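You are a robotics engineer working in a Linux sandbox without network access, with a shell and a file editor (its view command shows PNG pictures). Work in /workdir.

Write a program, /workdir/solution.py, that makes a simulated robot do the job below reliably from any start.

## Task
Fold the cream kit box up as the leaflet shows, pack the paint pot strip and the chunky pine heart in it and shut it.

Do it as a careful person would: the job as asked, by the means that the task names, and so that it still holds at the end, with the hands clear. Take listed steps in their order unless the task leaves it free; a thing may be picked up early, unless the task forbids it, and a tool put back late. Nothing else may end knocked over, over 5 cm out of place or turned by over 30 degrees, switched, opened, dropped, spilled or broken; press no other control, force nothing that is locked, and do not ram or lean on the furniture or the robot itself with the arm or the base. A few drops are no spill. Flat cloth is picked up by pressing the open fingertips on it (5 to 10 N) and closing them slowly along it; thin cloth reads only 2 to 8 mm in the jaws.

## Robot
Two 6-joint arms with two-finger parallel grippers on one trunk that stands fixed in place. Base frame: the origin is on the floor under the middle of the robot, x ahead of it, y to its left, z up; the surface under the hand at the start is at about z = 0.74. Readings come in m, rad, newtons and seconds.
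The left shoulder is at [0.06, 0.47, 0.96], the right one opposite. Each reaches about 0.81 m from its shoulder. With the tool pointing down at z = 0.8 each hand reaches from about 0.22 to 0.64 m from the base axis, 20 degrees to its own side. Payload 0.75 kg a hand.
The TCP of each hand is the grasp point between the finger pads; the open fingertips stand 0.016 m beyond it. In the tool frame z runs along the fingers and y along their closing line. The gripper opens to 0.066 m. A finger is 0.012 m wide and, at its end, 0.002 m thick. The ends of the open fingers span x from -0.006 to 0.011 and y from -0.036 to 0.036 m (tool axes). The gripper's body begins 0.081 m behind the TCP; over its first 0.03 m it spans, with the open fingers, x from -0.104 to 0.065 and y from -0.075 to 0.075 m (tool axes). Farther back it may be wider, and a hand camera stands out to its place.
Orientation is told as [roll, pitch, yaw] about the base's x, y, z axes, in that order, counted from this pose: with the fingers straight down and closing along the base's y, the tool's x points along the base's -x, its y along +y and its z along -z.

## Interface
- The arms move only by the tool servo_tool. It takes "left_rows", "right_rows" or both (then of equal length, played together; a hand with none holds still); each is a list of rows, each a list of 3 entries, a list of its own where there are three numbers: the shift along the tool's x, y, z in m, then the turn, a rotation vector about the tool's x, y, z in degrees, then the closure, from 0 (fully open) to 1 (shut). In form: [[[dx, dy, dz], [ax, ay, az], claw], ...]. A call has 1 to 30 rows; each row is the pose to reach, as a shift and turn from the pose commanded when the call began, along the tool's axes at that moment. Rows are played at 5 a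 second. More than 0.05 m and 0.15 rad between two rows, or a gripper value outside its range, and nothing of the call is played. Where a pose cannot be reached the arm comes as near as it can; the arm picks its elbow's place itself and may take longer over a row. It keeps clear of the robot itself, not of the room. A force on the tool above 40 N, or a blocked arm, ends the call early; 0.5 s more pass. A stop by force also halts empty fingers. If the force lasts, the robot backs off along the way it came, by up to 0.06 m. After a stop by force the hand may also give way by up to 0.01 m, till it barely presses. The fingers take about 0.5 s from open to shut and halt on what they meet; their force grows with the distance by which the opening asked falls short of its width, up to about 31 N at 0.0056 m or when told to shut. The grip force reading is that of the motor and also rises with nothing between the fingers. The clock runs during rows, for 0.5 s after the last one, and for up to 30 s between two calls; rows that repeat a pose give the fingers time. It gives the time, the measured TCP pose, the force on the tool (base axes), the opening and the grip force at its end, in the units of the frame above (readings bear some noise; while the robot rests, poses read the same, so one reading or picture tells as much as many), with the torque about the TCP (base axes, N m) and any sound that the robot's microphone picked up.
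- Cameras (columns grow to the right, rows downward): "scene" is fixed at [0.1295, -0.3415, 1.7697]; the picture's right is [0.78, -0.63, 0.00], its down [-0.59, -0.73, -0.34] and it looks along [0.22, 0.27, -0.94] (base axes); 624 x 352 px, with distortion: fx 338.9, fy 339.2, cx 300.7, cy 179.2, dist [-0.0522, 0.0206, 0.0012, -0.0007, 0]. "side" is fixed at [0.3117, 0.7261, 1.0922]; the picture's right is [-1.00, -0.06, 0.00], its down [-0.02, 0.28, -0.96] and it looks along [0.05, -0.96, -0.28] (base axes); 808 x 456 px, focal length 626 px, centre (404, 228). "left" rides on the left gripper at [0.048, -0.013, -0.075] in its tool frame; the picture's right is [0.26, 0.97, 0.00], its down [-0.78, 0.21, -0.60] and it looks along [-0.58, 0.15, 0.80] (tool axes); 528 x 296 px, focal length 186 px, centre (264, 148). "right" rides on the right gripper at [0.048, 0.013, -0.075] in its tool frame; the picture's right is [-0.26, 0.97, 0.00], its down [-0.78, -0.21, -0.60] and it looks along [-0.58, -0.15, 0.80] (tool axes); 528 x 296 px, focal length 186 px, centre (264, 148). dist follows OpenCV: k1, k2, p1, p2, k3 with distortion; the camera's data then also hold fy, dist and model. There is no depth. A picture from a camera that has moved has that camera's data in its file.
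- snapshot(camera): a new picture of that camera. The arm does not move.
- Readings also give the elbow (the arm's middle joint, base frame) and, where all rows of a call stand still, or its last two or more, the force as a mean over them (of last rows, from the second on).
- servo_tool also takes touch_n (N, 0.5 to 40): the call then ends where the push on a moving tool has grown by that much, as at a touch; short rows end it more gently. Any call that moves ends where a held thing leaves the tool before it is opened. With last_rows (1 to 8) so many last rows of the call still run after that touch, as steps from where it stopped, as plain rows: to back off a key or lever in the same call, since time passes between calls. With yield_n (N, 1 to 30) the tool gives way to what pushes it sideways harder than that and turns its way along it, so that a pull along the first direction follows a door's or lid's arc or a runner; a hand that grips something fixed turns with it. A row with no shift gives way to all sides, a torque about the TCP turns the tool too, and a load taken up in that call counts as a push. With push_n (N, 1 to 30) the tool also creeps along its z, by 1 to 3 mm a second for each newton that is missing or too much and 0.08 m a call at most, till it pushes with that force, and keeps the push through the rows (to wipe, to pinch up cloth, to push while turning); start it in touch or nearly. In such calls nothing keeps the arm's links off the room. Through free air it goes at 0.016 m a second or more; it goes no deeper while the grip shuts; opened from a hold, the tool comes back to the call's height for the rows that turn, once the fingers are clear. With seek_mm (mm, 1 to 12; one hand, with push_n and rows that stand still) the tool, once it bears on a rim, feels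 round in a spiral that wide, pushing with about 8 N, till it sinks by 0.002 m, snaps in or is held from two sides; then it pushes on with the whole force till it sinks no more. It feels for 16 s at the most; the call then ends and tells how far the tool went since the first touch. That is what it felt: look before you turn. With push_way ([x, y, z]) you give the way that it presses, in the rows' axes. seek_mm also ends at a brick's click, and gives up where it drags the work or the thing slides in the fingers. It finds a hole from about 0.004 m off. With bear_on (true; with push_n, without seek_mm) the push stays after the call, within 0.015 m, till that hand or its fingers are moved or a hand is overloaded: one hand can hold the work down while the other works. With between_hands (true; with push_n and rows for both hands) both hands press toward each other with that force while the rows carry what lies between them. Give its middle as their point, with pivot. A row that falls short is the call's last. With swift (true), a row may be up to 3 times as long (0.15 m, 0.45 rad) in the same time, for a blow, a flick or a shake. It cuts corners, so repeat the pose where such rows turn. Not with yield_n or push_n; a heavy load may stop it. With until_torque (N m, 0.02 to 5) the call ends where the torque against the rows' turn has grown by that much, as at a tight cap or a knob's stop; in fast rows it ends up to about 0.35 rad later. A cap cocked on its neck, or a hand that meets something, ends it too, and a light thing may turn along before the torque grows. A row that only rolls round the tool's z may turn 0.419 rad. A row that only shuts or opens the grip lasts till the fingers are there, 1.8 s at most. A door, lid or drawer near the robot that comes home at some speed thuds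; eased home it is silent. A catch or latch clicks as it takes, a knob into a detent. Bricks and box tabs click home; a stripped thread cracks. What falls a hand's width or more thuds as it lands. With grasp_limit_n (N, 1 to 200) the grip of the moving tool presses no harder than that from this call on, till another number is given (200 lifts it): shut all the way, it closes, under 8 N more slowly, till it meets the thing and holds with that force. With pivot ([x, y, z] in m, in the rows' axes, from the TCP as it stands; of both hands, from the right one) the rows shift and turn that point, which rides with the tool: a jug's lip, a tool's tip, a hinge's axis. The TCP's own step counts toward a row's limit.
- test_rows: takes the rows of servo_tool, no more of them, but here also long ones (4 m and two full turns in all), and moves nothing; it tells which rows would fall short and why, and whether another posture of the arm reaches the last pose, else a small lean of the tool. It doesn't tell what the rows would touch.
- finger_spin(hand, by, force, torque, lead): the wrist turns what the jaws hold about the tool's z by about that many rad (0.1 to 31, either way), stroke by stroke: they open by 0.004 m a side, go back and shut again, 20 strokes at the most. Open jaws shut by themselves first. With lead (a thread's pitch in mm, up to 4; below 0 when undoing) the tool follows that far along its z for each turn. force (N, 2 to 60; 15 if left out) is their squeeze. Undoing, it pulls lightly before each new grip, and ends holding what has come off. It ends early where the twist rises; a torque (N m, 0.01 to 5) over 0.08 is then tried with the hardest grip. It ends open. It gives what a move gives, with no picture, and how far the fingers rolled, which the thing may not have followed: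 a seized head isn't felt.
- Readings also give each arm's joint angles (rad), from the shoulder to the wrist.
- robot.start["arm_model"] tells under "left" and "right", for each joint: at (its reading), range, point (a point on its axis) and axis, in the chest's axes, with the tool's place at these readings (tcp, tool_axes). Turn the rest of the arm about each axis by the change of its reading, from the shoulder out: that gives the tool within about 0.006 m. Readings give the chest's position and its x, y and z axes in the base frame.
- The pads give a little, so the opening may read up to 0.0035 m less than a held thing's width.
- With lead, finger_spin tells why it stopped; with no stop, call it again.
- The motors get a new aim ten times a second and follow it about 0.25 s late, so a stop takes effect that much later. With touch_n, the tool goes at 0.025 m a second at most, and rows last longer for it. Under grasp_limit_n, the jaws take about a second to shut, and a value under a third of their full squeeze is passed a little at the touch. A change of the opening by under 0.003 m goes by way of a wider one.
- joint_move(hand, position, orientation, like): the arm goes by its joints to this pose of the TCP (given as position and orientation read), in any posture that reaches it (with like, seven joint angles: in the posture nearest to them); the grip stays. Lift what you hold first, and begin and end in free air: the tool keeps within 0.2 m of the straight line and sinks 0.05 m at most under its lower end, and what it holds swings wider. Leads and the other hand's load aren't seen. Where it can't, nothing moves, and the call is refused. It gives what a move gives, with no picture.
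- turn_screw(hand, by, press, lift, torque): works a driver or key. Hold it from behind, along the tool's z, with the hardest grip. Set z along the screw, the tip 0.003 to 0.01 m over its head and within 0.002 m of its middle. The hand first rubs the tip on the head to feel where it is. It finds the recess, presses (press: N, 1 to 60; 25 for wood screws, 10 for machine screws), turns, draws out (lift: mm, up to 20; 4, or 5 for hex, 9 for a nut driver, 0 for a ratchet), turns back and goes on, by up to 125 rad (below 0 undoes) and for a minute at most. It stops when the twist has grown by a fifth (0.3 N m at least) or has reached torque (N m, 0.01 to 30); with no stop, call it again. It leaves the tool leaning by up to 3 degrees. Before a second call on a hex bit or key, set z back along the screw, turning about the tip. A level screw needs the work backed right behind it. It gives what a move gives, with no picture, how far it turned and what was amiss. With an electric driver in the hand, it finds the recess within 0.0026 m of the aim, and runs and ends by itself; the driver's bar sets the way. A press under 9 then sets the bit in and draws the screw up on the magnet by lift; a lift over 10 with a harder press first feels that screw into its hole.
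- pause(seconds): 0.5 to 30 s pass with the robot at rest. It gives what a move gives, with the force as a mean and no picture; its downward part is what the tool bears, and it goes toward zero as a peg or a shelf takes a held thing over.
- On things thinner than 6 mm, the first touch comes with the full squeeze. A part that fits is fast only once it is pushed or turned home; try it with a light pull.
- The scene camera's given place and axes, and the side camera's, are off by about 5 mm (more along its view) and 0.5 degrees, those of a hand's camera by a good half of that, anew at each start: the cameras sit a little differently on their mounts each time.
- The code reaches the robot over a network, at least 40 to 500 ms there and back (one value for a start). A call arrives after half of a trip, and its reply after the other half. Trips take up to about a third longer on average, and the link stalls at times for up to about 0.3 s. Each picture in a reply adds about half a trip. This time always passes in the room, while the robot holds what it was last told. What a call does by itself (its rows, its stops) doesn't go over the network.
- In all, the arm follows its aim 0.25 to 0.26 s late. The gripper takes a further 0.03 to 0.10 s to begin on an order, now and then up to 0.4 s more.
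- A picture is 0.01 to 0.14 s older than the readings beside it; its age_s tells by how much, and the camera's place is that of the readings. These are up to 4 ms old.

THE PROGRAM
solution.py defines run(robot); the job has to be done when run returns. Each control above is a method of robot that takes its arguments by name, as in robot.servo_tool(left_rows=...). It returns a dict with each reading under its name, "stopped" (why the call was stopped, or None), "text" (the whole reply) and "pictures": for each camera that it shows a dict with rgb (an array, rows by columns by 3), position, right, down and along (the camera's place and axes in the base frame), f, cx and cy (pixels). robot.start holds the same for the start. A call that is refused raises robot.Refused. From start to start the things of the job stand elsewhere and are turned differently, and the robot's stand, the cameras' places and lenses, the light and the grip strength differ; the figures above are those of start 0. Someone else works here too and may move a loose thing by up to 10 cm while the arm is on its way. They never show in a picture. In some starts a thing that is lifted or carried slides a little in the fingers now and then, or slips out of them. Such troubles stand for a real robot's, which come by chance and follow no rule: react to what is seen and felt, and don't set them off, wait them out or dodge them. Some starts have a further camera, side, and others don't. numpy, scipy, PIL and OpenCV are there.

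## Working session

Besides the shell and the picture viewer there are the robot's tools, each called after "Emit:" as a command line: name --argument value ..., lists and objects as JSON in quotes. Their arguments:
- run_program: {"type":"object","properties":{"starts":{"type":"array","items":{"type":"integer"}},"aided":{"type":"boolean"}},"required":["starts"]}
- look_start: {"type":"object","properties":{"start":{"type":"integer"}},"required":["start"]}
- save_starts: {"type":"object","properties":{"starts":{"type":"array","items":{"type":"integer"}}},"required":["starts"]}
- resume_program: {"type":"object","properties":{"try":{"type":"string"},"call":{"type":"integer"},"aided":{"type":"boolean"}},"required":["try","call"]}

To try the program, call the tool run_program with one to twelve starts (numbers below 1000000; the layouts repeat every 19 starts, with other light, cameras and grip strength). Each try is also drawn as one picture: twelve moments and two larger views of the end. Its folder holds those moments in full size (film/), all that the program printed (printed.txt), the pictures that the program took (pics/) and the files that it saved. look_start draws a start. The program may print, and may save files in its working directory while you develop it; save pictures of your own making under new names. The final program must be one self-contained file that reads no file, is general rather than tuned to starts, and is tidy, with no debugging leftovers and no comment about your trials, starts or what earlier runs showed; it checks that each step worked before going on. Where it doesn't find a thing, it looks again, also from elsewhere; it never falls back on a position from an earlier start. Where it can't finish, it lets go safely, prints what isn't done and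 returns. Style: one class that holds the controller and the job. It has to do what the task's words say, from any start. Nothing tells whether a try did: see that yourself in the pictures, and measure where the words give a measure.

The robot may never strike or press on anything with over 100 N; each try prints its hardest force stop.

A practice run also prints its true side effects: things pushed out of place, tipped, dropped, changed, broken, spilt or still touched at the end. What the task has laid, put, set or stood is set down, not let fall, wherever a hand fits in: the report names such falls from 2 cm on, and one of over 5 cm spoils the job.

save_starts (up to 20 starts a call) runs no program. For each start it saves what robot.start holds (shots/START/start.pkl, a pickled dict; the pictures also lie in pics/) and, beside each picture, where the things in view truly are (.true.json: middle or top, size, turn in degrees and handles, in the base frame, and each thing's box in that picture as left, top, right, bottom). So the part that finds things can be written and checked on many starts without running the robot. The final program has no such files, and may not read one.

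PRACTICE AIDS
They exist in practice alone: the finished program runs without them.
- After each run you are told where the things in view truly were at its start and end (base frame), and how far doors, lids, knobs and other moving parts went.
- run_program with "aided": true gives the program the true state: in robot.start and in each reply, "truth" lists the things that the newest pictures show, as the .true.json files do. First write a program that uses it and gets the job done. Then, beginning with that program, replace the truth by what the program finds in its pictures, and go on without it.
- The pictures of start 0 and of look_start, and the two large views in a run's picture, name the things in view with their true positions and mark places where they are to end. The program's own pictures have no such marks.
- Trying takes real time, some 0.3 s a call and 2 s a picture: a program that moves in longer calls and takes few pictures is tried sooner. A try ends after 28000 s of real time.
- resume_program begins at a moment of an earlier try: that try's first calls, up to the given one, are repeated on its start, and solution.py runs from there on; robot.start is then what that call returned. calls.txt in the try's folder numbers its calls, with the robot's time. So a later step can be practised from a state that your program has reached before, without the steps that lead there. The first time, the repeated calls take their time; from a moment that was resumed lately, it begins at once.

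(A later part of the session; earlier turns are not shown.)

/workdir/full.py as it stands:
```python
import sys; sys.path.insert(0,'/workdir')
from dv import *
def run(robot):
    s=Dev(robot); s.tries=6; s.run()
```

```bash
cd /workdir; wc -l src/*.py sol.py full.py
```

```text
   211 src/a_head.py
   274 src/b_motion.py
   247 src/c_see.py
   295 src/d_things.py
   571 src/e_fold.py
  1598 sol.py
     4 full.py
  3200 total
```

```bash
cd /workdir && cat src/d_things.py
```

```text
    # ---- The strip and the heart ----

    def match_thing(self, view, name, middle, reach, cell=0.002, yaws=np.arange(0, 360, 8)):
        """Lays a thing's edges over the table around a place; gives the best place (x, y, yaw) and how well they fit there."""
        thing, half = THINGS[name], int(0.06 / cell)
        xs, ys = [at + np.arange(-reach - 0.06, reach + 0.06, cell) for at in middle[:2]]
        pixels = project(view, level_grid(xs, ys, TABLE + thing.height / 1000))
        colour = sample(view.log, pixels)
        shade = cv2.GaussianBlur(colour @ np.float32(thing.colours), (0, 0), 0.0016 / cell)
        slope = np.stack([cv2.Sobel(shade, -1, 1 - k, k) for k in (0, 1)], -1) / (8000 * cell)
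        lit = cv2.erode(np.uint8(colour.max(-1) > np.log(60)), np.ones((5, 5)))
        slope *= lit[..., None] / np.sqrt((slope ** 2).sum(-1, keepdims=True) + 0.012 ** 2)
        slope -= 0.7 * cv2.GaussianBlur(slope, (0, 0), 0.008 / cell)
        weight = np.outer(abs(ys - middle[1]) <= reach, abs(xs - middle[0]) <= reach)
        for other in self.others(name):
            weight &= np.linalg.norm(level_grid(xs, ys, 0)[..., None, :2] - other[::4], axis=-1).min(-1) > 0.015
        if thing.wooden:
            weight = weight * cv2.blur(sample(wood_in(view), pixels, 0), (half // 2, half // 2)) ** 2
        found = []
        for yaw in yaws:
            R, shape = about(Z, yaw)[:2, :2], np.zeros((2 * half + 1, 2 * half + 1, 2), np.float32)
            columns, rows = np.rint(thing.edges[:, :2] @ R.T / (1000 * cell)).astype(int).T + half
            np.add.at(shape, (rows, columns), thing.edges[:, 2:] @ R.T / len(rows))
            fit = weight * sum(cv2.filter2D(slope[..., k], -1, shape[..., k], borderType=cv2.BORDER_CONSTANT) for k in (0, 1))
            row, column = np.unravel_index(fit.argmax(), fit.shape)
            place = np.array([xs[column], ys[row], yaw])
            found.append((place, fit.max() + (0.6 * np.clip(self.relief(view, name, place), 0, 0.5) - 0.12) * thing.wooden))
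        return max(found, key=lambda pair: pair[1])

    def relief(self, view, name, place):
        """How the shaded side of a thing stands out from its top and from the ground; that tells wood from the table's grain."""
        thing, outline = THINGS[name], self.outline(name, place)
        inward = thing.edges[:, 2:] @ about(Z, place[2])[:2, :2].T
        near = np.argsort(inward @ (view.at[:2] - place[:2]))[:16]
        top, side, foot = [sample(view.log, project(view, np.c_[(outline + by * inward)[near], np.full(16, TABLE + z / 1000)])[None]).mean(-1)
                           for by, z in ((0.004, thing.height), (0, 0.55 * thing.height), (-0.012, 0))]
        return min(np.median(top - side), 0.15 + abs(np.median(foot - side)))

    def spy(self, view, name, middle, reach):
        """The exact place of a thing in a close view, or None. It stands on table or card, unlike the leaflet's drawings."""
        rough = self.match_thing(view, name, middle, reach)[0]
        place, fit = self.match_thing(view, name, rough, 0.006, 0.001, rough[2] + np.arange(-12, 13, 2))
        around = np.c_[place[:2] + arc(0, 0, 0.05, 0, 337.5)[:, :2], np.full(16, TABLE)]
        bare = sample(self.bare_in(view), project(view, around)[None], 0).mean()
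        expected = name in self.things and np.linalg.norm((place - self.things[name])[:2]) < 0.025
        least_fit, least_bare = (0.5, 0.25) if expected else (0.6, 0.45)
        return place if fit > least_fit and bare > least_bare else None

    def bare_in(self, view):
        """Tells for each pixel whether it shows the table or the box."""
        return np.maximum(wood_in(view), self.render(view, frames(self.box)) > 0)

    def by_tray(self, at, within):
        return self.box["front"] > 10 and np.linalg.norm(at[:2] - self.spot(0, 0)[:2]) < within

    def look_at(self, hand, at, distance):
        """Looks at a place on the table from the side of the hand's shoulder, or into the tray from above."""
        away = (np.r_[at[:2], 0] - self.arm[hand].points[0]) * [1, 1, 0]
        pitch = np.clip(130 * (np.linalg.norm(away) - 0.35), 0, 40)
        R = about(Z, np.degrees(np.arctan2(away[1], away[0]))) @ facing(hand, 0, 0, pitch)
        p, R, _ = self.vantage(hand, np.r_[at[:2], TABLE], self.upright(hand) if self.by_tray(at, 0.1) else R, distance)
        p[0], p[2] = max(p[0], 0.27), max(p[2], self.headroom(hand))
        ways = [(p - back * unit(away), R, 0) for back in np.arange(0, 0.2, 0.04)]
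        self.make_room(hand)
        self.go(hand, min(ways, key=lambda way: max(self.posture(hand, [way])[1], 5)))
        return self.look(hand)

    def hand_for(self, at):
        return "left" if np.linalg.norm(at[:2] - self.arm["left"].points[0, :2]) < 0.73 or at[1] > 0 else "right"

    def guesses(self, name):
        """Places where a thing may be: where it was seen last, then what wider views from several places show."""
        if name in self.things:
            yield self.things[name]
        self.aside(*HANDS)
        self.scene = self.snapshot("scene")
        yield self.match_thing(self.scene, name, (0.5, 0.12), 0.3)[0]
        for hand, x, y in (("left", 0.34, 0.15), ("left", 0.5, 0.2), ("left", 0.62, 0.1), ("right", 0.45, -0.1), ("left", 0.35, 0.35)):
            place, fit = self.match_thing(self.look_at(hand, np.array([x, y]), 0.33), name, (x, y), 0.25)
            if fit > 0.45:
                yield place

    def find(self, name):
        """Finds a thing and has a close look at it."""
        for guess in self.guesses(name):
            for _ in range(3):
                self.close_view = self.look_at(self.hand_for(guess), guess, 0.22)
                place = self.spy(self.close_view, name, guess, 0.12)
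                if place is None:
                    break
                if np.linalg.norm((place - guess)[:2]) < 0.025:
                    self.things[name] = place
                    return
                guess = place
        self.things.pop(name, None)
        raise RuntimeError(f"the {name} is nowhere to be seen")

    def outline(self, name, place):
        return THINGS[name].edges[:, :2] @ about(Z, place[2])[:2, :2].T / 1000 + place[:2]

    def others(self, name):
        return [self.outline(other, place) for other, place in self.things.items() if other != name]

    def clutter(self, name, views):
        """Gives a test of how many points aren't seen to be free: of the other thing, the tray's walls, and all that isn't table or box."""
        maps, (R, t) = [(view, self.bare_in(view)) for view in views], frames(self.box)["floor"]
        others = self.others(name)

        def test(points, room):
            free = np.max([sample(image, project(view, points)[None], 0)[0] for view, image in maps], 0)
            if self.box["front"] > 10:
                free *= (abs(abs((points - t) @ R[:, :2]).max(1) - 0.08) > 0.02) | (points[:, 2] > TABLE + 0.06)
            near = [np.linalg.norm(points[:, None, :2] - other, axis=2).min() for other in others]
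            return 1 - free.mean() + (min(near, default=1) < room)
        return test

    def holding(self, at, heading, tilt):
        """The pose that holds something at a place, tilted about the closing line and, near the stand, leaning away from that."""
        lean = np.clip(400 * (0.275 - at[0]), 0, 12) * cosd(heading)
        R = about(Z, heading - 90) @ about(X, -lean) @ about(Y, tilt) @ DOWN
        return np.r_[at[:2], TABLE + 0.013 + 0.005 * abs(sind(tilt)) + 0.015 * abs(sind(lean))] + R[:, 2] * 0.007 / cosd(tilt), R

    def in_reach(self, hand, ways):
        shoulder = self.arm[hand].points[0]
        for p, R in ways:
            if np.linalg.norm((p - 0.2 * R[:, 2] - shoulder)[:2]) > 0.6 or (p + (BODY - TIP) @ R.T)[:, 2].min() < TABLE + 0.022:
                return False
            if any(np.linalg.norm(p - at) < 0.02 and abs(R - axes).max() < 0.2 for at, axes in self.barred):
                return False
        return self.posture(hand, ways)[1] < 1.5

    def grips(self, name, steepest):
        """The grips on a thing, the best first: the place held, heading and tilt, and where the thing's middle is from it."""
        thing, place, found = THINGS[name], self.things[name], []
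        clutter = self.clutter(name, [self.close_view, self.scene])
        feet = np.array([[x, sign * (thing.width / 2000 + y), 0] for x in (-0.008, 0.008) for y in (0.01, 0.02) for sign in (-1, 1)])
        for x, y, heading, awkward in thing.grips:
            at = place[:2] + about(Z, place[2])[:2, :2] @ [x / 1000, y / 1000]
            for flip in (0, 180):
                for tilt in range(-steepest, steepest + 1, 8):
                    p, R = self.holding(at, place[2] + heading + flip, tilt)
                    cost = abs(tilt) / 40 + awkward / 20 + 4 * clutter(p + feet @ R.T, 0.006) + 2 * clutter(p + (BODY - TIP) @ R.T, 0)
                    found.append((cost, SimpleNamespace(at=at, heading=place[2] + heading + flip, tilt=tilt, place=place)))
        return [grip for _, grip in sorted(found, key=lambda pair: pair[0])]

    def crosses(self, name, start, end):
        """Whether a thing, carried straight from one place to another, passes over the other thing."""
        line = np.linspace(start, end, 20)[:, None]
        return any(np.linalg.norm(line - other[::4], axis=2).min() < 0.045 for other in self.others(name))

    def passage(self, name, grip, at, heading, floor):
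        """The poses that carry a thing from its grip to a new place, as low as may be."""
        spin, poses, low = (heading - grip.heading + 180) % 360 - 180, [], 0.048 if self.crosses(name, grip.at, at) else 0.025
        for t in np.linspace(0, 1, 7):
            p, R = self.holding(grip.at + (at - grip.at) * t, grip.heading + spin * t, grip.tilt)
            poses.append((p + Z * (0.072 if self.by_tray(p, 0.22) else low), R))
        p, R = self.holding(at, heading, grip.tilt)
        return [self.holding(grip.at, grip.heading, grip.tilt)] + poses + [(p + Z * floor, R)]

    def plan(self, name, hands, targets, steepest, floor=0.0):
        """The first hand, grip and passage that bring a thing to one of the targets (place held, heading), or None."""
        grips = self.grips(name, steepest)
        for hand in hands:
            for grip in grips:
                p, R = self.holding(grip.at, grip.heading, grip.tilt)
                if self.in_reach(hand, [(p, R), (p + 0.04 * Z, R)]):
                    for at, heading in targets(grip):
                        poses = self.passage(name, grip, at, heading, floor)
                        if self.in_reach(hand, poses[-1:]) and self.in_reach(hand, poses):
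                            return hand, grip, poses
        return None

    def plan_packing(self, name, box):
        x, y, heading = THINGS[name].packed
        R, t = frames(box)["floor"]
        targets = [((t + R @ [x / 1000, y / 1000, 0])[:2], box["yaw"] + heading + flip) for flip in (0, 180)]
        return self.plan(name, ["left"], lambda grip: targets * int(np.linalg.norm(grip.at - grip.place[:2]) < 0.01), 24, CARD)

    def carried_to(self, grip, at, heading):
        """Where a thing ends whose grip is brought to this place and heading."""
        spin = heading - grip.heading
        return np.r_[at + about(Z, spin)[:2, :2] @ (grip.place[:2] - grip.at), grip.place[2] + spin]

    def in_the_way(self, name, place):
        return (self.outline(name, place) < WORK_ROOM).all(1).any()

    def plan_parking(self, name):
        """Plans to put a thing on bare table, if possible beside the work place and near the left arm."""
        beside = self.look_at("left", np.array(PARKING), 0.3)
        self.aside(*HANDS)
        self.scene = self.snapshot("scene")
        clutter = self.clutter(name, [self.scene, beside])
        ring = np.array([[cosd(angle), sind(angle)] for angle in range(0, 360, 60)])

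        def targets(grip):
            found = []
            for at in level_grid(np.arange(0.29, 0.58, 0.02), np.arange(-0.06, 0.43, 0.02), 0)[..., :2].reshape(-1, 2):
                far = np.linalg.norm(at - self.arm["left"].points[0, :2]) > 0.62
                for heading in range(0, 180, 45):
                    place = self.carried_to(grip, at, heading)
                    room = (self.outline(name, place)[::8, None] + 0.018 * ring).reshape(-1, 2)
                    cost = 20 * clutter(np.c_[room, np.full(len(room), TABLE)], 0.022)
                    if cost < 2:
                        cost += 2 * (far or self.in_the_way(name, place)) + 0.5 * self.crosses(name, grip.at, at)
                        found.append((cost + 4 * np.linalg.norm(at - PARKING) + 2 * np.ptp(room[:, 0]), at, heading))
            return [(at, heading + flip) for _, at, heading in sorted(found, key=lambda each: each[0]) for flip in (0, 180)]
        return self.plan(name, HANDS, targets, 48)

    def carry(self, name, hand, grip, poses):
        """Picks a thing up, carries it through the poses and sets it down, unless it isn't seen and felt between the fingers."""
        thing, (p, R), (end, end_axes) = THINGS[name], poses[0], poses[-1]
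        claw = max(1 - (thing.width + 26) / 66, 0)
        self.make_room(hand)
        self.go(hand, (p + 0.02 * Z - 0.09 * R[:, 2], R, 0), *poses)
        place = self.spy(self.look(hand), name, grip.place, 0.02)
        if place is None or np.linalg.norm((place - grip.place)[:2]) > 0.012:
            return
        p = p + np.r_[(place - grip.place)[:2], 0]
        self.level(hand)
        self.move(hand, (p + 0.03 * Z, R, claw), step=0.015)
        if self.match_thing(self.look(hand), name, place, 0.008, 0.002, place[2:])[1] < 0.4:
            return
        try:
            self.move(hand, (p,), step=0.015)
        except RuntimeError:
            self.barred.append((p, R))
            raise
        if self.lag(hand)[2] > 0.008:
            return
        self.move(hand, (p, R, 1), pace=0.15)
        try:
            if abs(self.opening(hand) - thing.width) > 9:
                return
            self.held = hand, p, R
            self.move(hand, (p + 0.012 * Z,), *poses[1:-1], (end + 0.012 * Z, end_axes), step=0.02)
            self.things[name] = self.carried_to(grip, end[:2], np.degrees(np.arctan2(end_axes[1, 1], end_axes[0, 1])))
            self.level(hand)
            self.move(hand, (end,), step=0.004)
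            self.held = None
        finally:
            self.put_back()
            self.release(hand, 14)
            self.move(hand, (self.aimed(hand)[0] + 0.08 * Z,), step=0.02)

    def put_back(self):
        """Sets a thing that is still in the fingers down where it was taken from."""
        if self.held:
            (hand, p, R), self.held = self.held, None
            if self.opening(hand) > 10:
                self.move(hand, (np.r_[self.aimed(hand)[0][:2], p[2] + 0.072], None, None, SLACK), (p + 0.072 * Z, R), (p + 0.012 * Z,))
                self.move(hand, (p,), step=0.004)

    def release(self, hand, by):
        """Opens the fingers by so many mm from where they are."""
        self.arm[hand].claw = np.clip(1 - (self.opening(hand) + 2) / 66, 0, 1)
        self.move(hand, (None, None, max(self.arm[hand].claw - by / 66, 0), SLACK), pace=0.07)

    def park(self):
        """Takes both things off the work place, to where the left hand can fetch them for the box."""
        self.scene = self.snapshot("scene")
        for name in THINGS:
            self.find(name)
        for name in sorted(THINGS, key=lambda name: -self.things[name][1]):
            for _ in range(6):
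                self.find(name)
                if not self.in_the_way(name, self.things[name]) and self.plan_packing(name, flat_blank(*WORK_PLACE)):
                    break
                plan = self.plan_parking(name)
                if not plan:
                    raise RuntimeError(f"there is no way to move the {name}")
                self.carry(name, *plan)
            else:
                raise RuntimeError(f"the {name} is still in the way")

    def packed(self, name):
        """Whether a thing lies on the box's floor, clear of where the wings and the flap go."""
        R, t = frames(self.box)["floor"]
        inside = (self.outline(name, self.things[name]) - t[:2]) @ R[:2, :2]
        return (abs(inside - [0, 0.005]) < [0.069, 0.074]).all()

    def pack(self):
        self.aside(*HANDS)
        self.scene = self.snapshot("scene")
        for name in THINGS:
            for _ in range(5):
                self.find(name)
                if self.packed(name):
                    break
                plan = self.plan_packing(name, self.box) or self.plan_parking(name)
                if not plan:
                    raise RuntimeError(f"there is no way to pack the {name}")
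                self.carry(name, *plan)
            else:
                raise RuntimeError(f"the {name} is not in the box")
```

```bash
cd /workdir && head -90 runs/105_start250/log.txt | cut -c1-220; grep LEAFLET runs/105_*/log.txt | cut -c1-200 | head -20
```

```text
[2 2] == STEP learn_arms
[26 46] cal r0.4 r0.4 r0.7 r0.4 r0.5 l1.3 l0.8 l0.5 l0.7 l0.8 off [ 6 -1  0]
[26 46]   l [-0.1, 0.9, -0.3, -1.0, -0.9, 0.6, 0.6, -0.1, 6.2, -1.7, -1.8, 1.4, 0.2, 0.2, -0.1]
[26 46]   r [0.4, 0.1, 0.4, -1.1, -3.0, 1.3, -0.6, 0.1, 2.2, -2.3, 1.3, 1.9, 0.2, -0.2, 0.2]
[26 46] == DONE learn_arms  box=311,-225,156 cpu 3
[28 48] == STEP park
[33 59] spy paint 0.87 [322.  98.  32.] [315.  99. 752.] 211.0 0
[37 68] spy pine  0.79 [579. -64. 274.] [576. -69. 750.] 276.0 0
[39 71] spy paint 0.95 [322.  98.  30.] [315.  99. 752.] 211.0 0
[43 78] carry paint left tilt 0 head 270 to [290. 300. 746.] cpu 7
[46 88] spy paint 0.95 [320.  99.  30.] [315.  99. 752.] 211.0 0
[48 91] close paint 0.77 [320.  99.  30.] [array([315.,  99., 752.])]
[56 107] spy paint 0.88 [291. 303.  90.] [285. 303. 752.] 269.0 0
[58 110] spy pine  0.89 [581. -69. 274.] [576. -69. 750.] 276.0 0
[63 120] carry pine  right tilt -32 head 226 to [290.  184.4 748.6] cpu 9
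[65 124] spy pine  0.94 [581. -69. 276.] [576. -69. 750.] 276.0 0
[67 126] close pine  0.27 [583. -67. 276.] [array([576., -69., 750.])]
[69 129] spy pine  0.87 [581. -69. 274.] [576. -69. 750.] 276.0 0
[74 140] carry pine  right tilt -32 head 226 to [290.  184.4 748.6] cpu 10
[76 144] spy pine  0.92 [581. -68. 276.] [576. -69. 750.] 276.0 0
[78 147] close pine  0.28 [583. -68. 276.] [array([576., -69., 750.])]
[80 150] spy pine  0.87 [581. -69. 274.] [576. -69. 750.] 276.0 0
[85 160] carry pine  right tilt -32 head 226 to [290.  184.4 748.6] cpu 11
[87 165] spy pine  0.91 [581. -69. 276.] [576. -69. 750.] 276.0 0
[89 167] close pine  0.36 [581. -69. 276.] [array([576., -69., 750.])]
[91 170] spy pine  0.88 [581. -69. 274.] [576. -69. 750.] 276.0 0
[96 181] carry pine  right tilt -32 head 226 to [290.  184.4 748.6] cpu 12
[98 185] spy pine  0.91 [581. -69. 278.] [576. -69. 750.] 276.0 0
[100 188] close pine  0.27 [583. -67. 278.] [array([576., -69., 750.])]
[102 190] spy pine  0.87 [581. -69. 274.] [576. -69. 750.] 276.0 0
[107 202] carry pine  right tilt -32 head 226 to [290.  184.4 748.6] cpu 14
[109 206] spy pine  0.91 [581. -69. 276.] [576. -69. 750.] 276.0 0
[111 208] close pine  0.29 [583. -67. 276.] [array([576., -69., 750.])]
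[113 211] spy pine  0.87 [581. -69. 274.] [576. -69. 750.] 276.0 0
[118 222] carry pine  right tilt -32 head 226 to [290.  184.4 748.6] cpu 15
[120 226] spy pine  0.94 [581. -69. 276.] [576. -69. 750.] 276.0 0
[122 229] close pine  0.27 [583. -67. 276.] [array([576., -69., 750.])]
[122 229] FAILED the pine heart is still in the way @ ['park:1005']  box=311,-225,156
[127 235] == STEP park
[131 242] spy paint 0.86 [290. 304.  90.] [285. 303. 752.] 269.0 0
[133 246] spy pine  0.91 [581. -69. 274.] [576. -69. 750.] 276.0 0
[136 251] spy paint 0.84 [291. 303.  90.] [285. 303. 752.] 269.0 0
[138 255] spy pine  0.89 [581. -69. 274.] [576. -69. 750.] 276.0 0
[143 264] carry pine  right tilt -32 head 226 to [290.  184.4 748.6] cpu 17
[145 268] spy pine  0.90 [581. -69. 276.] [576. -69. 750.] 276.0 0
[147 271] close pine  0.29 [583. -67. 276.] [array([576., -69., 750.])]
[149 274] spy pine  0.87 [580. -70. 276.] [576. -69. 750.] 276.0 0
[154 285] carry pine  right tilt -32 head 226 to [290.  184.4 748.6] cpu 19
[156 289] spy pine  0.91 [581. -69. 276.] [576. -69. 750.] 276.0 0
[158 291] close pine  0.27 [583. -67. 276.] [array([576., -69., 750.])]
[160 294] spy pine  0.88 [581. -69. 274.] [576. -69. 750.] 276.0 0
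[165 305] carry pine  right tilt -32 head 226 to [290.  184.4 748.6] cpu 20
[167 309] spy pine  0.94 [581. -69. 276.] [576. -69. 750.] 276.0 0
[169 312] close pine  0.31 [583. -67. 276.] [array([576., -69., 750.])]
[171 315] spy pine  0.87 [580. -69. 274.] [576. -69. 750.] 276.0 0
[176 326] carry pine  right tilt -32 head 226 to [290.  184.4 748.6] cpu 22
[178 330] spy pine  0.93 [581. -69. 276.] [576. -69. 750.] 276.0 0
[180 332] close pine  0.30 [583. -67. 276.] [array([576., -69., 750.])]
[182 335] spy pine  0.87 [581. -69. 274.] [576. -69. 750.] 276.0 0
[187 346] carry pine  right tilt -32 head 226 to [290.  184.4 748.6] cpu 23
[189 351] spy pine  0.93 [581. -69. 276.] [576. -69. 750.] 276.0 0
[191 353] close pine  0.30 [583. -67. 276.] [array([576., -69., 750.])]
[193 356] spy pine  0.86 [581. -69. 274.] [576. -69. 750.] 276.0 0
[198 367] carry pine  right tilt -32 head 226 to [290.  184.4 748.6] cpu 24
[200 371] spy pine  0.92 [581. -68. 276.] [576. -69. 750.] 276.0 0
[202 374] close pine  0.26 [583. -68. 276.] [array([576., -69., 750.])]
[202 374] FAILED the pine heart is still in the way @ ['park:1005']  box=311,-225,156
[207 380] == STEP park
[211 387] spy paint 0.83 [291. 303.  90.] [285. 303. 752.] 269.0 0
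[213 390] spy pine  0.91 [581. -69. 276.] [576. -69. 750.] 276.0 0
[216 396] spy paint 0.84 [291. 303.  90.] [285. 303. 752.] 269.0 0
[218 400] spy pine  0.89 [581. -69. 276.] [576. -69. 750.] 276.0 0
[223 409] carry pine  right tilt -32 head 226 to [290.  184.4 748.6] cpu 27
[225 413] spy pine  0.90 [581. -68. 276.] [576. -69. 750.] 276.0 0
[227 416] close pine  0.27 [583. -68. 276.] [array([576., -69., 750.])]
[229 419] spy pine  0.89 [581. -69. 274.] [576. -69. 750.] 276.0 0
[234 430] carry pine  right tilt -32 head 226 to [290.  184.4 748.6] cpu 28
[236 434] spy pine  0.93 [581. -69. 276.] [576. -69. 750.] 276.0 0
[238 436] close pine  0.25 [583. -67. 276.] [array([576., -69., 750.])]
[240 439] spy pine  0.87 [581. -69. 274.] [576. -69. 750.] 276.0 0
[245 450] carry pine  right tilt -32 head 226 to [290.  184.4 748.6] cpu 30
[247 455] spy pine  0.90 [581. -68. 276.] [576. -69. 750.] 276.0 0
[249 457] close pine  0.36 [581. -68. 276.] [array([576., -69., 750.])]
[251 460] spy pine  0.87 [581. -69. 274.] [576. -69. 750.] 276.0 0
[256 471] carry pine  right tilt -32 head 226 to [290.  184.4 748.6] cpu 31
[258 475] spy pine  0.92 [581. -69. 276.] [576. -69. 750.] 276.0 0
[260 478] close pine  0.27 [583. -67. 276.] [array([576., -69., 750.])]
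[262 480] spy pine  0.86 [581. -69. 274.] [576. -69. 750.] 276.0 0
[267 492] carry pine  right tilt -32 head 226 to [290.  184.4 748.6] cpu 32
[269 496] spy pine  0.93 [581. -68. 276.] [576. -69. 750.] 276.0 0
runs/105_start241/log.txt:[93 165] LEAFLET [ 584. -302.  -88.] [ 585. -302.  -88.] lay_out>shift>relocate:1096
runs/105_start250/log.txt:[1051 1970] LEAFLET [ 643. -439.  -72.] [ 644. -440.  -73.] attempt>pack>aside:457
runs/105_start260/log.txt:[284 552] LEAFLET [ 584. -302.  -88.] [ 585. -302.  -88.] lift>shift>relocate:1096
```

```bash
cd /workdir && ls runs/105_start250/pics | head -60 | tr '\n' ' '; echo; grep -h "close " runs/10[0-5]_*/log.txt | awk '{print $4, $5}' | sort | awk '{k=$1" "int($2*10)/10; c[k]++} END{for(k in c) print k, c[k]}' | sort; sed -n 90,400p runs/105_start250/log.txt | grep -v "spy " | tail -n +30 | cut -c1-200 | head -70
```

```text
000_left.json 000_left.png 000_right.json 000_right.png 000_scene.json 000_scene.png 000_side.json 000_side.png 005_scene.json 005_scene.png 008_right.json 008_right.png 011_right.json 011_right.png 013_right.json 013_right.png 016_right.json 016_right.png 019_right.json 019_right.png 023_left.json 023_left.png 025_left.json 025_left.png 028_left.json 028_left.png 030_left.json 030_left.png 033_left.json 033_left.png 036_scene.json 036_scene.png 039_scene.json 039_scene.png 041_left.json 041_left.png 044_scene.json 044_scene.png 046_left.json 046_left.png 049_left.json 049_left.png 051_left.json 051_left.png 054_scene.json 054_scene.png 058_left.json 058_left.png 061_left.json 061_left.png 071_left.json 071_left.png 073_right.json 073_right.png 077_left.json 077_left.png 079_scene.json 079_scene.png 081_right.json 081_right.png 
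paint 0 2
paint 0.6 7
paint 0.7 21
paint 0.8 14
paint 0.9 1
pine 0 1
pine 0.2 24
pine 0.3 7
pine 0.4 1
pine 0.6 3
pine 0.7 4
pine 0.8 16
pine 0.9 13
pine 1 6
the 0 1
[438 802] carry pine  right tilt -32 head 226 to [290.  184.4 748.6] cpu 53
[442 809] close pine  0.29 [583. -67. 276.] [array([576., -69., 750.])]
[442 809] FAILED the pine heart is still in the way @ ['park:1005']  box=311,-225,156
[447 814] == STEP park
[463 844] carry pine  right tilt -32 head 226 to [290.  184.4 748.6] cpu 55
[467 851] close pine  0.28 [583. -68. 276.] [array([576., -69., 750.])]
[474 864] carry pine  right tilt -32 head 226 to [290.  184.4 748.6] cpu 57
[478 871] close pine  0.40 [581. -69. 276.] [array([576., -69., 750.])]
[491 902] carry pine  left tilt 0 head 314 to [370. 240. 746.] cpu 58
[496 916] close pine  0.89 [280. 181. 314.] [array([278., 182., 750.])]
[504 932] == DONE park  box=311,-225,156 cpu 59
[506 935] == STEP lay_out
[510 942] see relocate:1100 316,-227,157 off [ 5 -2  1]  
[522 962] see relocate:1100 337,-67,159 off [ 5 -1  0]  
[538 987] see relocate:1100 323,-32,175 off [6 0 0]  
[553 1011] see relocate:1100 319,-29,178 off [7 0 1]  
[583 1069] cal r0.9 r0.4 r0.6 r0.4 r0.6 l1.5 l1.3 l0.7 l0.6 l1.1 r1.2 r1.0 r1.0 r0.8 r0.9 r0.8 l1.9 l2.1 l8.1 l2.7 l0.9 l1.7 l1.2 off [4 2 1]
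[583 1069]   l [-0.3, 0.3, 0.3, -0.9, -0.9, 0.7, 0.4, -0.8, 2.4, -1.7, -1.6, 1.4, 0.3, 0.3, -0.1]
[583 1069]   r [0.6, 0.4, 0.3, -1.2, -3.1, 1.3, -0.4, 0.8, 3.3, -2.3, 1.3, 1.8, 0.2, -0.1, 0.2]
[583 1069] == DONE lay_out  box=312,-29,177 cpu 67
[585 1072] == STEP fold_sides
[588 1081] see straddle 317,-24,178 off [5 5 1] Ls=1/0 
[596 1098] see let_go:1160 320,-22,178 off [5 5 0] Ls=11/9 
[598 1101] see straddle 320,-22,178 off [5 5 0] Ls=11/9 
[606 1116] see let_go:1160 316,-22,178 off [5 4 0] Ls=21/21 
[608 1120] see straddle 316,-21,178 off [5 5 0] Ls=21/21 
[616 1134] see let_go:1160 302,-20,178 off [6 5 1] Ls=31/29 
[618 1137] see straddle 302,-19,178 off [6 6 1] Ls=31/29 
[626 1153] see let_go:1160 288,-16,177 off [6 6 0] Ls=36/36 
[636 1168] see relocate:1100 294,-19,177 off [5 0 0]  
[646 1182] see relocate:1100 315,-28,176 off [5 1 0]  
[648 1187] see straddle 315,-25,176 off [5 4 0] Ls=36/36 
[656 1202] see let_go:1160 304,-22,176 off [5 4 0] Ls=62/62 
[658 1205] see straddle 303,-21,176 off [4 5 0] Ls=62/62 
[667 1224] see let_go:1160 298,-22,176 off [4 3 0] Ls=81/83 Lf=-0/0 Lb=1/0 
[677 1240] see relocate:1100 317,-32,176 off [5 1 1]  
[679 1245] see straddle 316,-31,176 off [4 2 1] Ls=82/83 
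[688 1264] see let_go:1160 310,-30,176 off [5 3 0] Ls=88/88 Lf=-12/-12 Lb=-10/-12 
[697 1281] see relocate:1100 373,-32,172 off [6 1 0]  
[713 1305] see relocate:1100 373,-33,177 off [6 1 1]  
[715 1310] see straddle 372,-32,177 off [5 2 1] Rs=0/1 
[723 1326] see let_go:1160 371,-29,177 off [4 4 1] Rs=16/17 
[725 1329] see straddle 371,-29,177 off [4 4 1] Rs=16/17 
[733 1345] see let_go:1160 385,-30,177 off [5 3 1] Rs=27/27 
[735 1347] see straddle 385,-30,177 off [5 3 1] Rs=27/27 
[743 1363] see let_go:1160 403,-34,174 off [4 1 0] Rs=34/33 
[753 1378] see relocate:1100 376,-30,175 off [5 1 1]  
[755 1382] see straddle 376,-29,175 off [5 2 1] Rs=33/33 
[763 1398] see let_go:1160 394,-30,175 off [5 2 0] Rs=47/47 
[765 1401] see straddle 393,-29,175 off [4 3 0] Rs=47/47 
[774 1420] see let_go:1160 395,-31,175 off [4 2 0] Rs=77/76 Rf=3/0 Rb=-2/-0 
[776 1423] see straddle 395,-31,175 off [4 2 0] Rs=77/76 
[785 1442] see let_go:1160 402,-33,175 off [4 2 1] Rs=88/87 Rf=-11/-12 Rb=-14/-12 
[785 1442] == DONE fold_sides Rs=87 Ls=86 Rf=-12 Lf=-12 Rb=-12 Lb=-12 box=398,-35,174 cpu 91
[787 1446] == STEP fold_ears
[803 1472] see relocate:1100 356,-16,179 off [6 1 0]  
[809 1486] see fold_ear 356,-16,179 off [5 2 0] Ls=87/86 Lb=-10/-12 
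[817 1508] see fold_ear 355,-16,179 off [4 2 0] Ls=88/89 Lb=93/92 
[819 1513] see fold_ear 355,-16,179 off [4 2 0] Rs=87/87 Rb=-11/-12 
[827 1535] see fold_ear 354,-17,179 off [4 1 0] Rs=89/88 Rb=93/90 
[834 1553] see fold_ear 357,-13,179 off [6 5 0] Ls=88/89 Lf=-11/-12 
[842 1573] see fold_ear 356,-13,179 off [6 4 0] Ls=90/89 Lf=88/88 
[844 1578] see fold_ear 354,-14,179 off [4 3 0] Rs=88/88 Rf=-9/-12 
[852 1599] see fold_ear 352,-12,180 off [5 3 0] Rs=90/88 Rf=89/88 
[853 1601] == DONE fold_ears Rs=88 Rf=88 Lf=88 Rb=90 Lb=92 ridge=1 Rw=1 box=348,-15,180 cpu 98
[855 1603] == STEP fold_front
[861 1611] see straddle 354,-12,180 off [6 3 0] inner=-0/-0 
[870 1629] see let_go:1160 354,-12,180 off [6 2 0] inner=13/nan 
[872 1632] see straddle 354,-13,180 off [6 1 0] inner=13/11 
[880 1646] see let_go:1160 354,-12,180 off [6 2 0] inner=19/nan 
```

```bash
cd /workdir && cat dv.py
```

```text
import pickle, numpy as np, os, glob, sys, time, traceback
from sol import *
import sol
np.set_printoptions(suppress=True,linewidth=200)
def mm(v): return np.round(np.array(v)*1000,1)
NAME={'right side':'right side','left side':'left side','right front ear':'right front ear','left front ear':'left front ear','right back ear':'right back ear','left back ear':'left back ear','front wall':'front','wall top':'ridge','inner wall':'inner','back wall':'back','lid':'lid','right lid wing':'right wing','left lid wing':'left wing','lid flap':'flap'}
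def short(n): return n if ' ' not in n else n[0].upper()+n.split()[1][0]
def records(path):
    with open(path,'rb') as f:
        while True:
            try: yield pickle.load(f)
            except EOFError: return
def rundir(run): return '/workdir/runs/'+run if isinstance(run,str) and '_' in run else glob.glob(f'/workdir/runs/{int(run):03d}_*')[0]
class Dev(BoxPacker):
    calls=0; quiet=False
    def note(s,*a):
        if s.quiet: return
        with open('log.txt','a') as f: print(f"[{s.calls} {s.now.get('t'):.0f}]",*a,file=f)
    def call(s,name,**k):
        s.calls+=1
        try: r=super().call(name,**k)
        except RuntimeError as e: s.note('REFUSED',str(e)[:200]); raise
        for key in r:
            if not key.startswith(('left_','right_','chest','left joints','right joints')) and key not in('t','text','stopped','truth','pictures','taken','stops so far'): s.note('REPLY',key[:30],str(r[key])[:70],s.where())
        for t in r.get('truth',[]):
            if 'leaflet' in t['name']:
                c=np.r_[mm(t['centre'][:2]),t['yaw']]
                if abs(c-getattr(s,'leaf',c)).max()>0.5: s.note('LEAFLET',s.leaf,c,s.where())
                s.leaf=c
        if name=='snapshot':
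            with open('pics.pkl','ab') as f: pickle.dump(dict(call=s.calls,cam=k['camera'],pic=r['pictures'][k['camera']],state=s.dump(),where=s.where()),f)
        return r
    def where(s):
        fs=[f for f in traceback.extract_stack() if f.filename.endswith('sol.py') and f.name not in('call','play','move','snapshot','look','run','go')]
        return '>'.join(f.name for f in fs[-3:])+(f':{fs[-1].lineno}' if fs else '')
    def truth(s): return {t['name'].replace('cream kit box ',''):t for t in s.now.get('truth',[])}
    def true_angles(s): t=s.truth(); return {v:t[k]['now'] for k,v in NAME.items() if k in t}
    def angles(s):
        b=s.truth().get('cream kit box',{})
        return ' '.join(f"{short(k)}={v:.0f}" for k,v in s.true_angles().items() if abs(v)>0.6)+(f" box={b['centre'][0]*1000:.0f},{b['centre'][1]*1000:.0f},{b['yaw']%360:.0f}" if b else '')+(f" tilt={b.get('tilt')}" if b.get('tilt') else '')
    def offs(s):
        b=s.truth().get('cream kit box')
        return np.round([1000*(s.box['x']-b['centre'][0]),1000*(s.box['y']-b['centre'][1]),(s.box['yaw']-b['yaw']+180)%360-180]).astype(int) if b else None
    def track(s,views,doubts):
        prior=dict(s.box); t0=time.process_time(); r=super().track(views,doubts); t=s.true_angles()
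        with open('tracks.pkl','ab') as f: pickle.dump(dict(call=s.calls,views=[dict(lens=v.lens,at=v.at,axes=v.axes) for v in views],doubts=doubts,prior=prior,box=dict(s.box),true=t,tbox=s.truth().get('cream kit box'),where=s.where()),f)
        s.note('see',s.where().split('>check')[0].split('>')[-1],f"{s.box['x']*1000:.0f},{s.box['y']*1000:.0f},{s.box['yaw']:.0f}",'off',s.offs(),' '.join(f"{short(k)}={s.box[k]:.0f}/{t.get(k,np.nan):.0f}" for k in PANELS if k in doubts or (k in t and abs(t[k]-s.box[k])>5)),r if r is not None else '')
        return r
    def calibrate(s):
        f=super().calibrate(); s.note('cal',' '.join(f"{x[0][0]}{v:.1f}" for x,v in zip(s.sights,f)),'off',s.offs())
        for h in HANDS: s.note(' ',h[0],np.round(s.arm[h].error*np.r_[[57.3]*6,[1000]*6,[57.3]*3],1).tolist())
        return f
    tries=4
    def attempt(s,step,panels):
        def logged():
            s.note('== STEP',step.__name__)
            try: step()
            except RuntimeError as e:
                s.note('FAILED',str(e)[:80],'@',[f"{f.name}:{f.lineno}" for f in traceback.extract_tb(e.__traceback__)[1:]][-4:],s.angles()); s.tries-=1
                if s.tries<=0: s.shot('left','right','scene'); raise SystemError
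                raise
            s.note('== DONE',step.__name__,s.angles(),f'cpu {time.process_time():.0f}')
            if step.__name__==getattr(s,'until',None): s.shot('scene'); raise SystemError
        return super().attempt(logged,panels)
    def tt(s,name):
        return [t for n,t in s.truth().items() if name in n]
    def spy(s,view,name,middle,reach):
        r=super().spy(view,name,middle,reach); t=s.tt(name)
        s.note('spy',name[:5],f'{s.fit:.2f}',None if r is None else np.round(r*[1000,1000,1]),*([mm(t[0]['centre']),t[0]['yaw']%360,t[0].get('tilt')] if t else [])); return r
    def match_thing(s,*a):
        r=super().match_thing(*a); s.fit=r[1]
        if len(a)>5 and len(a[5])==1: s.note('close',a[1][:5],f'{r[1]:.2f}',np.round(r[0]*[1000,1000,1]),[mm(t['centre']) for t in s.tt(a[1])])
        return r
    def carry(s,name,hand,grip,poses):
        s.note('carry',name[:5],hand,'tilt',grip.tilt,'head',round(grip.heading-grip.place[2])%360,'to',mm(poses[-1][0]),f'cpu {time.process_time():.0f}'); return super().carry(name,hand,grip,poses)
    def go_on(s,first=0):
        steps=[(s.learn_arms,[]),(s.park,[]),(s.lay_out,[]),(s.fold_sides,['left side','right side']),(s.fold_ears,[n for n in PANELS if 'ear' in n]),(s.fold_front,['front','ridge','inner']),(s.fold_lid,['back','lid','left wing','right wing','flap']),(s.pack,['back','lid']),(s.shut,['back','lid','flap'])]
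        try:
            for st,p in steps[[x[0].__name__ for x in steps].index(first):]:
                if s.attempt(st,p): break
        except SystemError: pass
    def run(s):
        try: super().run()
        except SystemError: pass
        except Exception: s.note('CRASH',traceback.format_exc()[-600:])
    def shot(s,*cams):
        for c in cams: s.call('snapshot',camera=c)
    def stat(s,tag,hand):
        p,R=s.tip(hand); a,Ra=s.aimed(hand); B,o=frames(s.box)['floor']; o=o-0.001*Z
        s.note(tag,hand[0],'tip',mm(B.T@(p-o)),'lag',mm(B.T@(p-a)),'F',np.round(B.T@s.now[hand+'_wrist_force']),'op',mm(s.now[hand+'_opening']),s.now[hand+'_grip_force'],s.angles())
    def dump(s):
        d={k:v for k,v in s.__dict__.items() if k not in('robot','scene','close_view') and not callable(v)}; d['now']={k:v for k,v in s.now.items() if k not in('pictures','text','arm_model')}
        return d
    def play(s,routes,**k):
        with open('states.pkl','ab') as f: pickle.dump(s.dump(),f)
        try: return super().play(routes,**k)
        except RuntimeError as e: s.note('TROUBLE',str(e)[:90],s.where()); raise
        finally:
            if s.box:
                for h in routes:
                    p,R=s.tip(h); a=s.aimed(h)[0]; B,o=frames(s.box)['floor']
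                    with open('moves.txt','a') as f: print(s.calls,s.where().split('>')[-1],h[0],mm(B.T@(p-o+0.001*Z)),'lag',mm(B.T@(p-a)),'F',np.round(B.T@s.now[h+'_wrist_force']),'op',mm(s.now[h+'_opening']),s.now[h+'_grip_force'],'|',s.angles(),file=f)
    @classmethod
    def restore(cls,robot,run,call):
        s=cls.__new__(cls); s.__dict__.update([d for d in records(rundir(run)+'/states.pkl') if d.get('calls',0)==call][0])
        s.robot=robot; s.now.update(robot.start); s.scene=s.close_view=None; s.__dict__.setdefault("barred",[]); return s
def offline(rec):
    s=Dev.__new__(Dev); s.__dict__.update(rec['state']); s.quiet=True; v=view_of(rec['pic'])
    if rec['cam'] in HANDS: v.q=s.joints(rec['cam']); v.at,v.axes=s.camera(rec['cam'],v.q,s.arm[rec['cam']].error)
    return s,v
def pic(path):
    import json; from PIL import Image
    d=json.load(open(path[:-4]+'.json')); d['rgb']=np.array(Image.open(path).convert('RGB')); return view_of(d)
```

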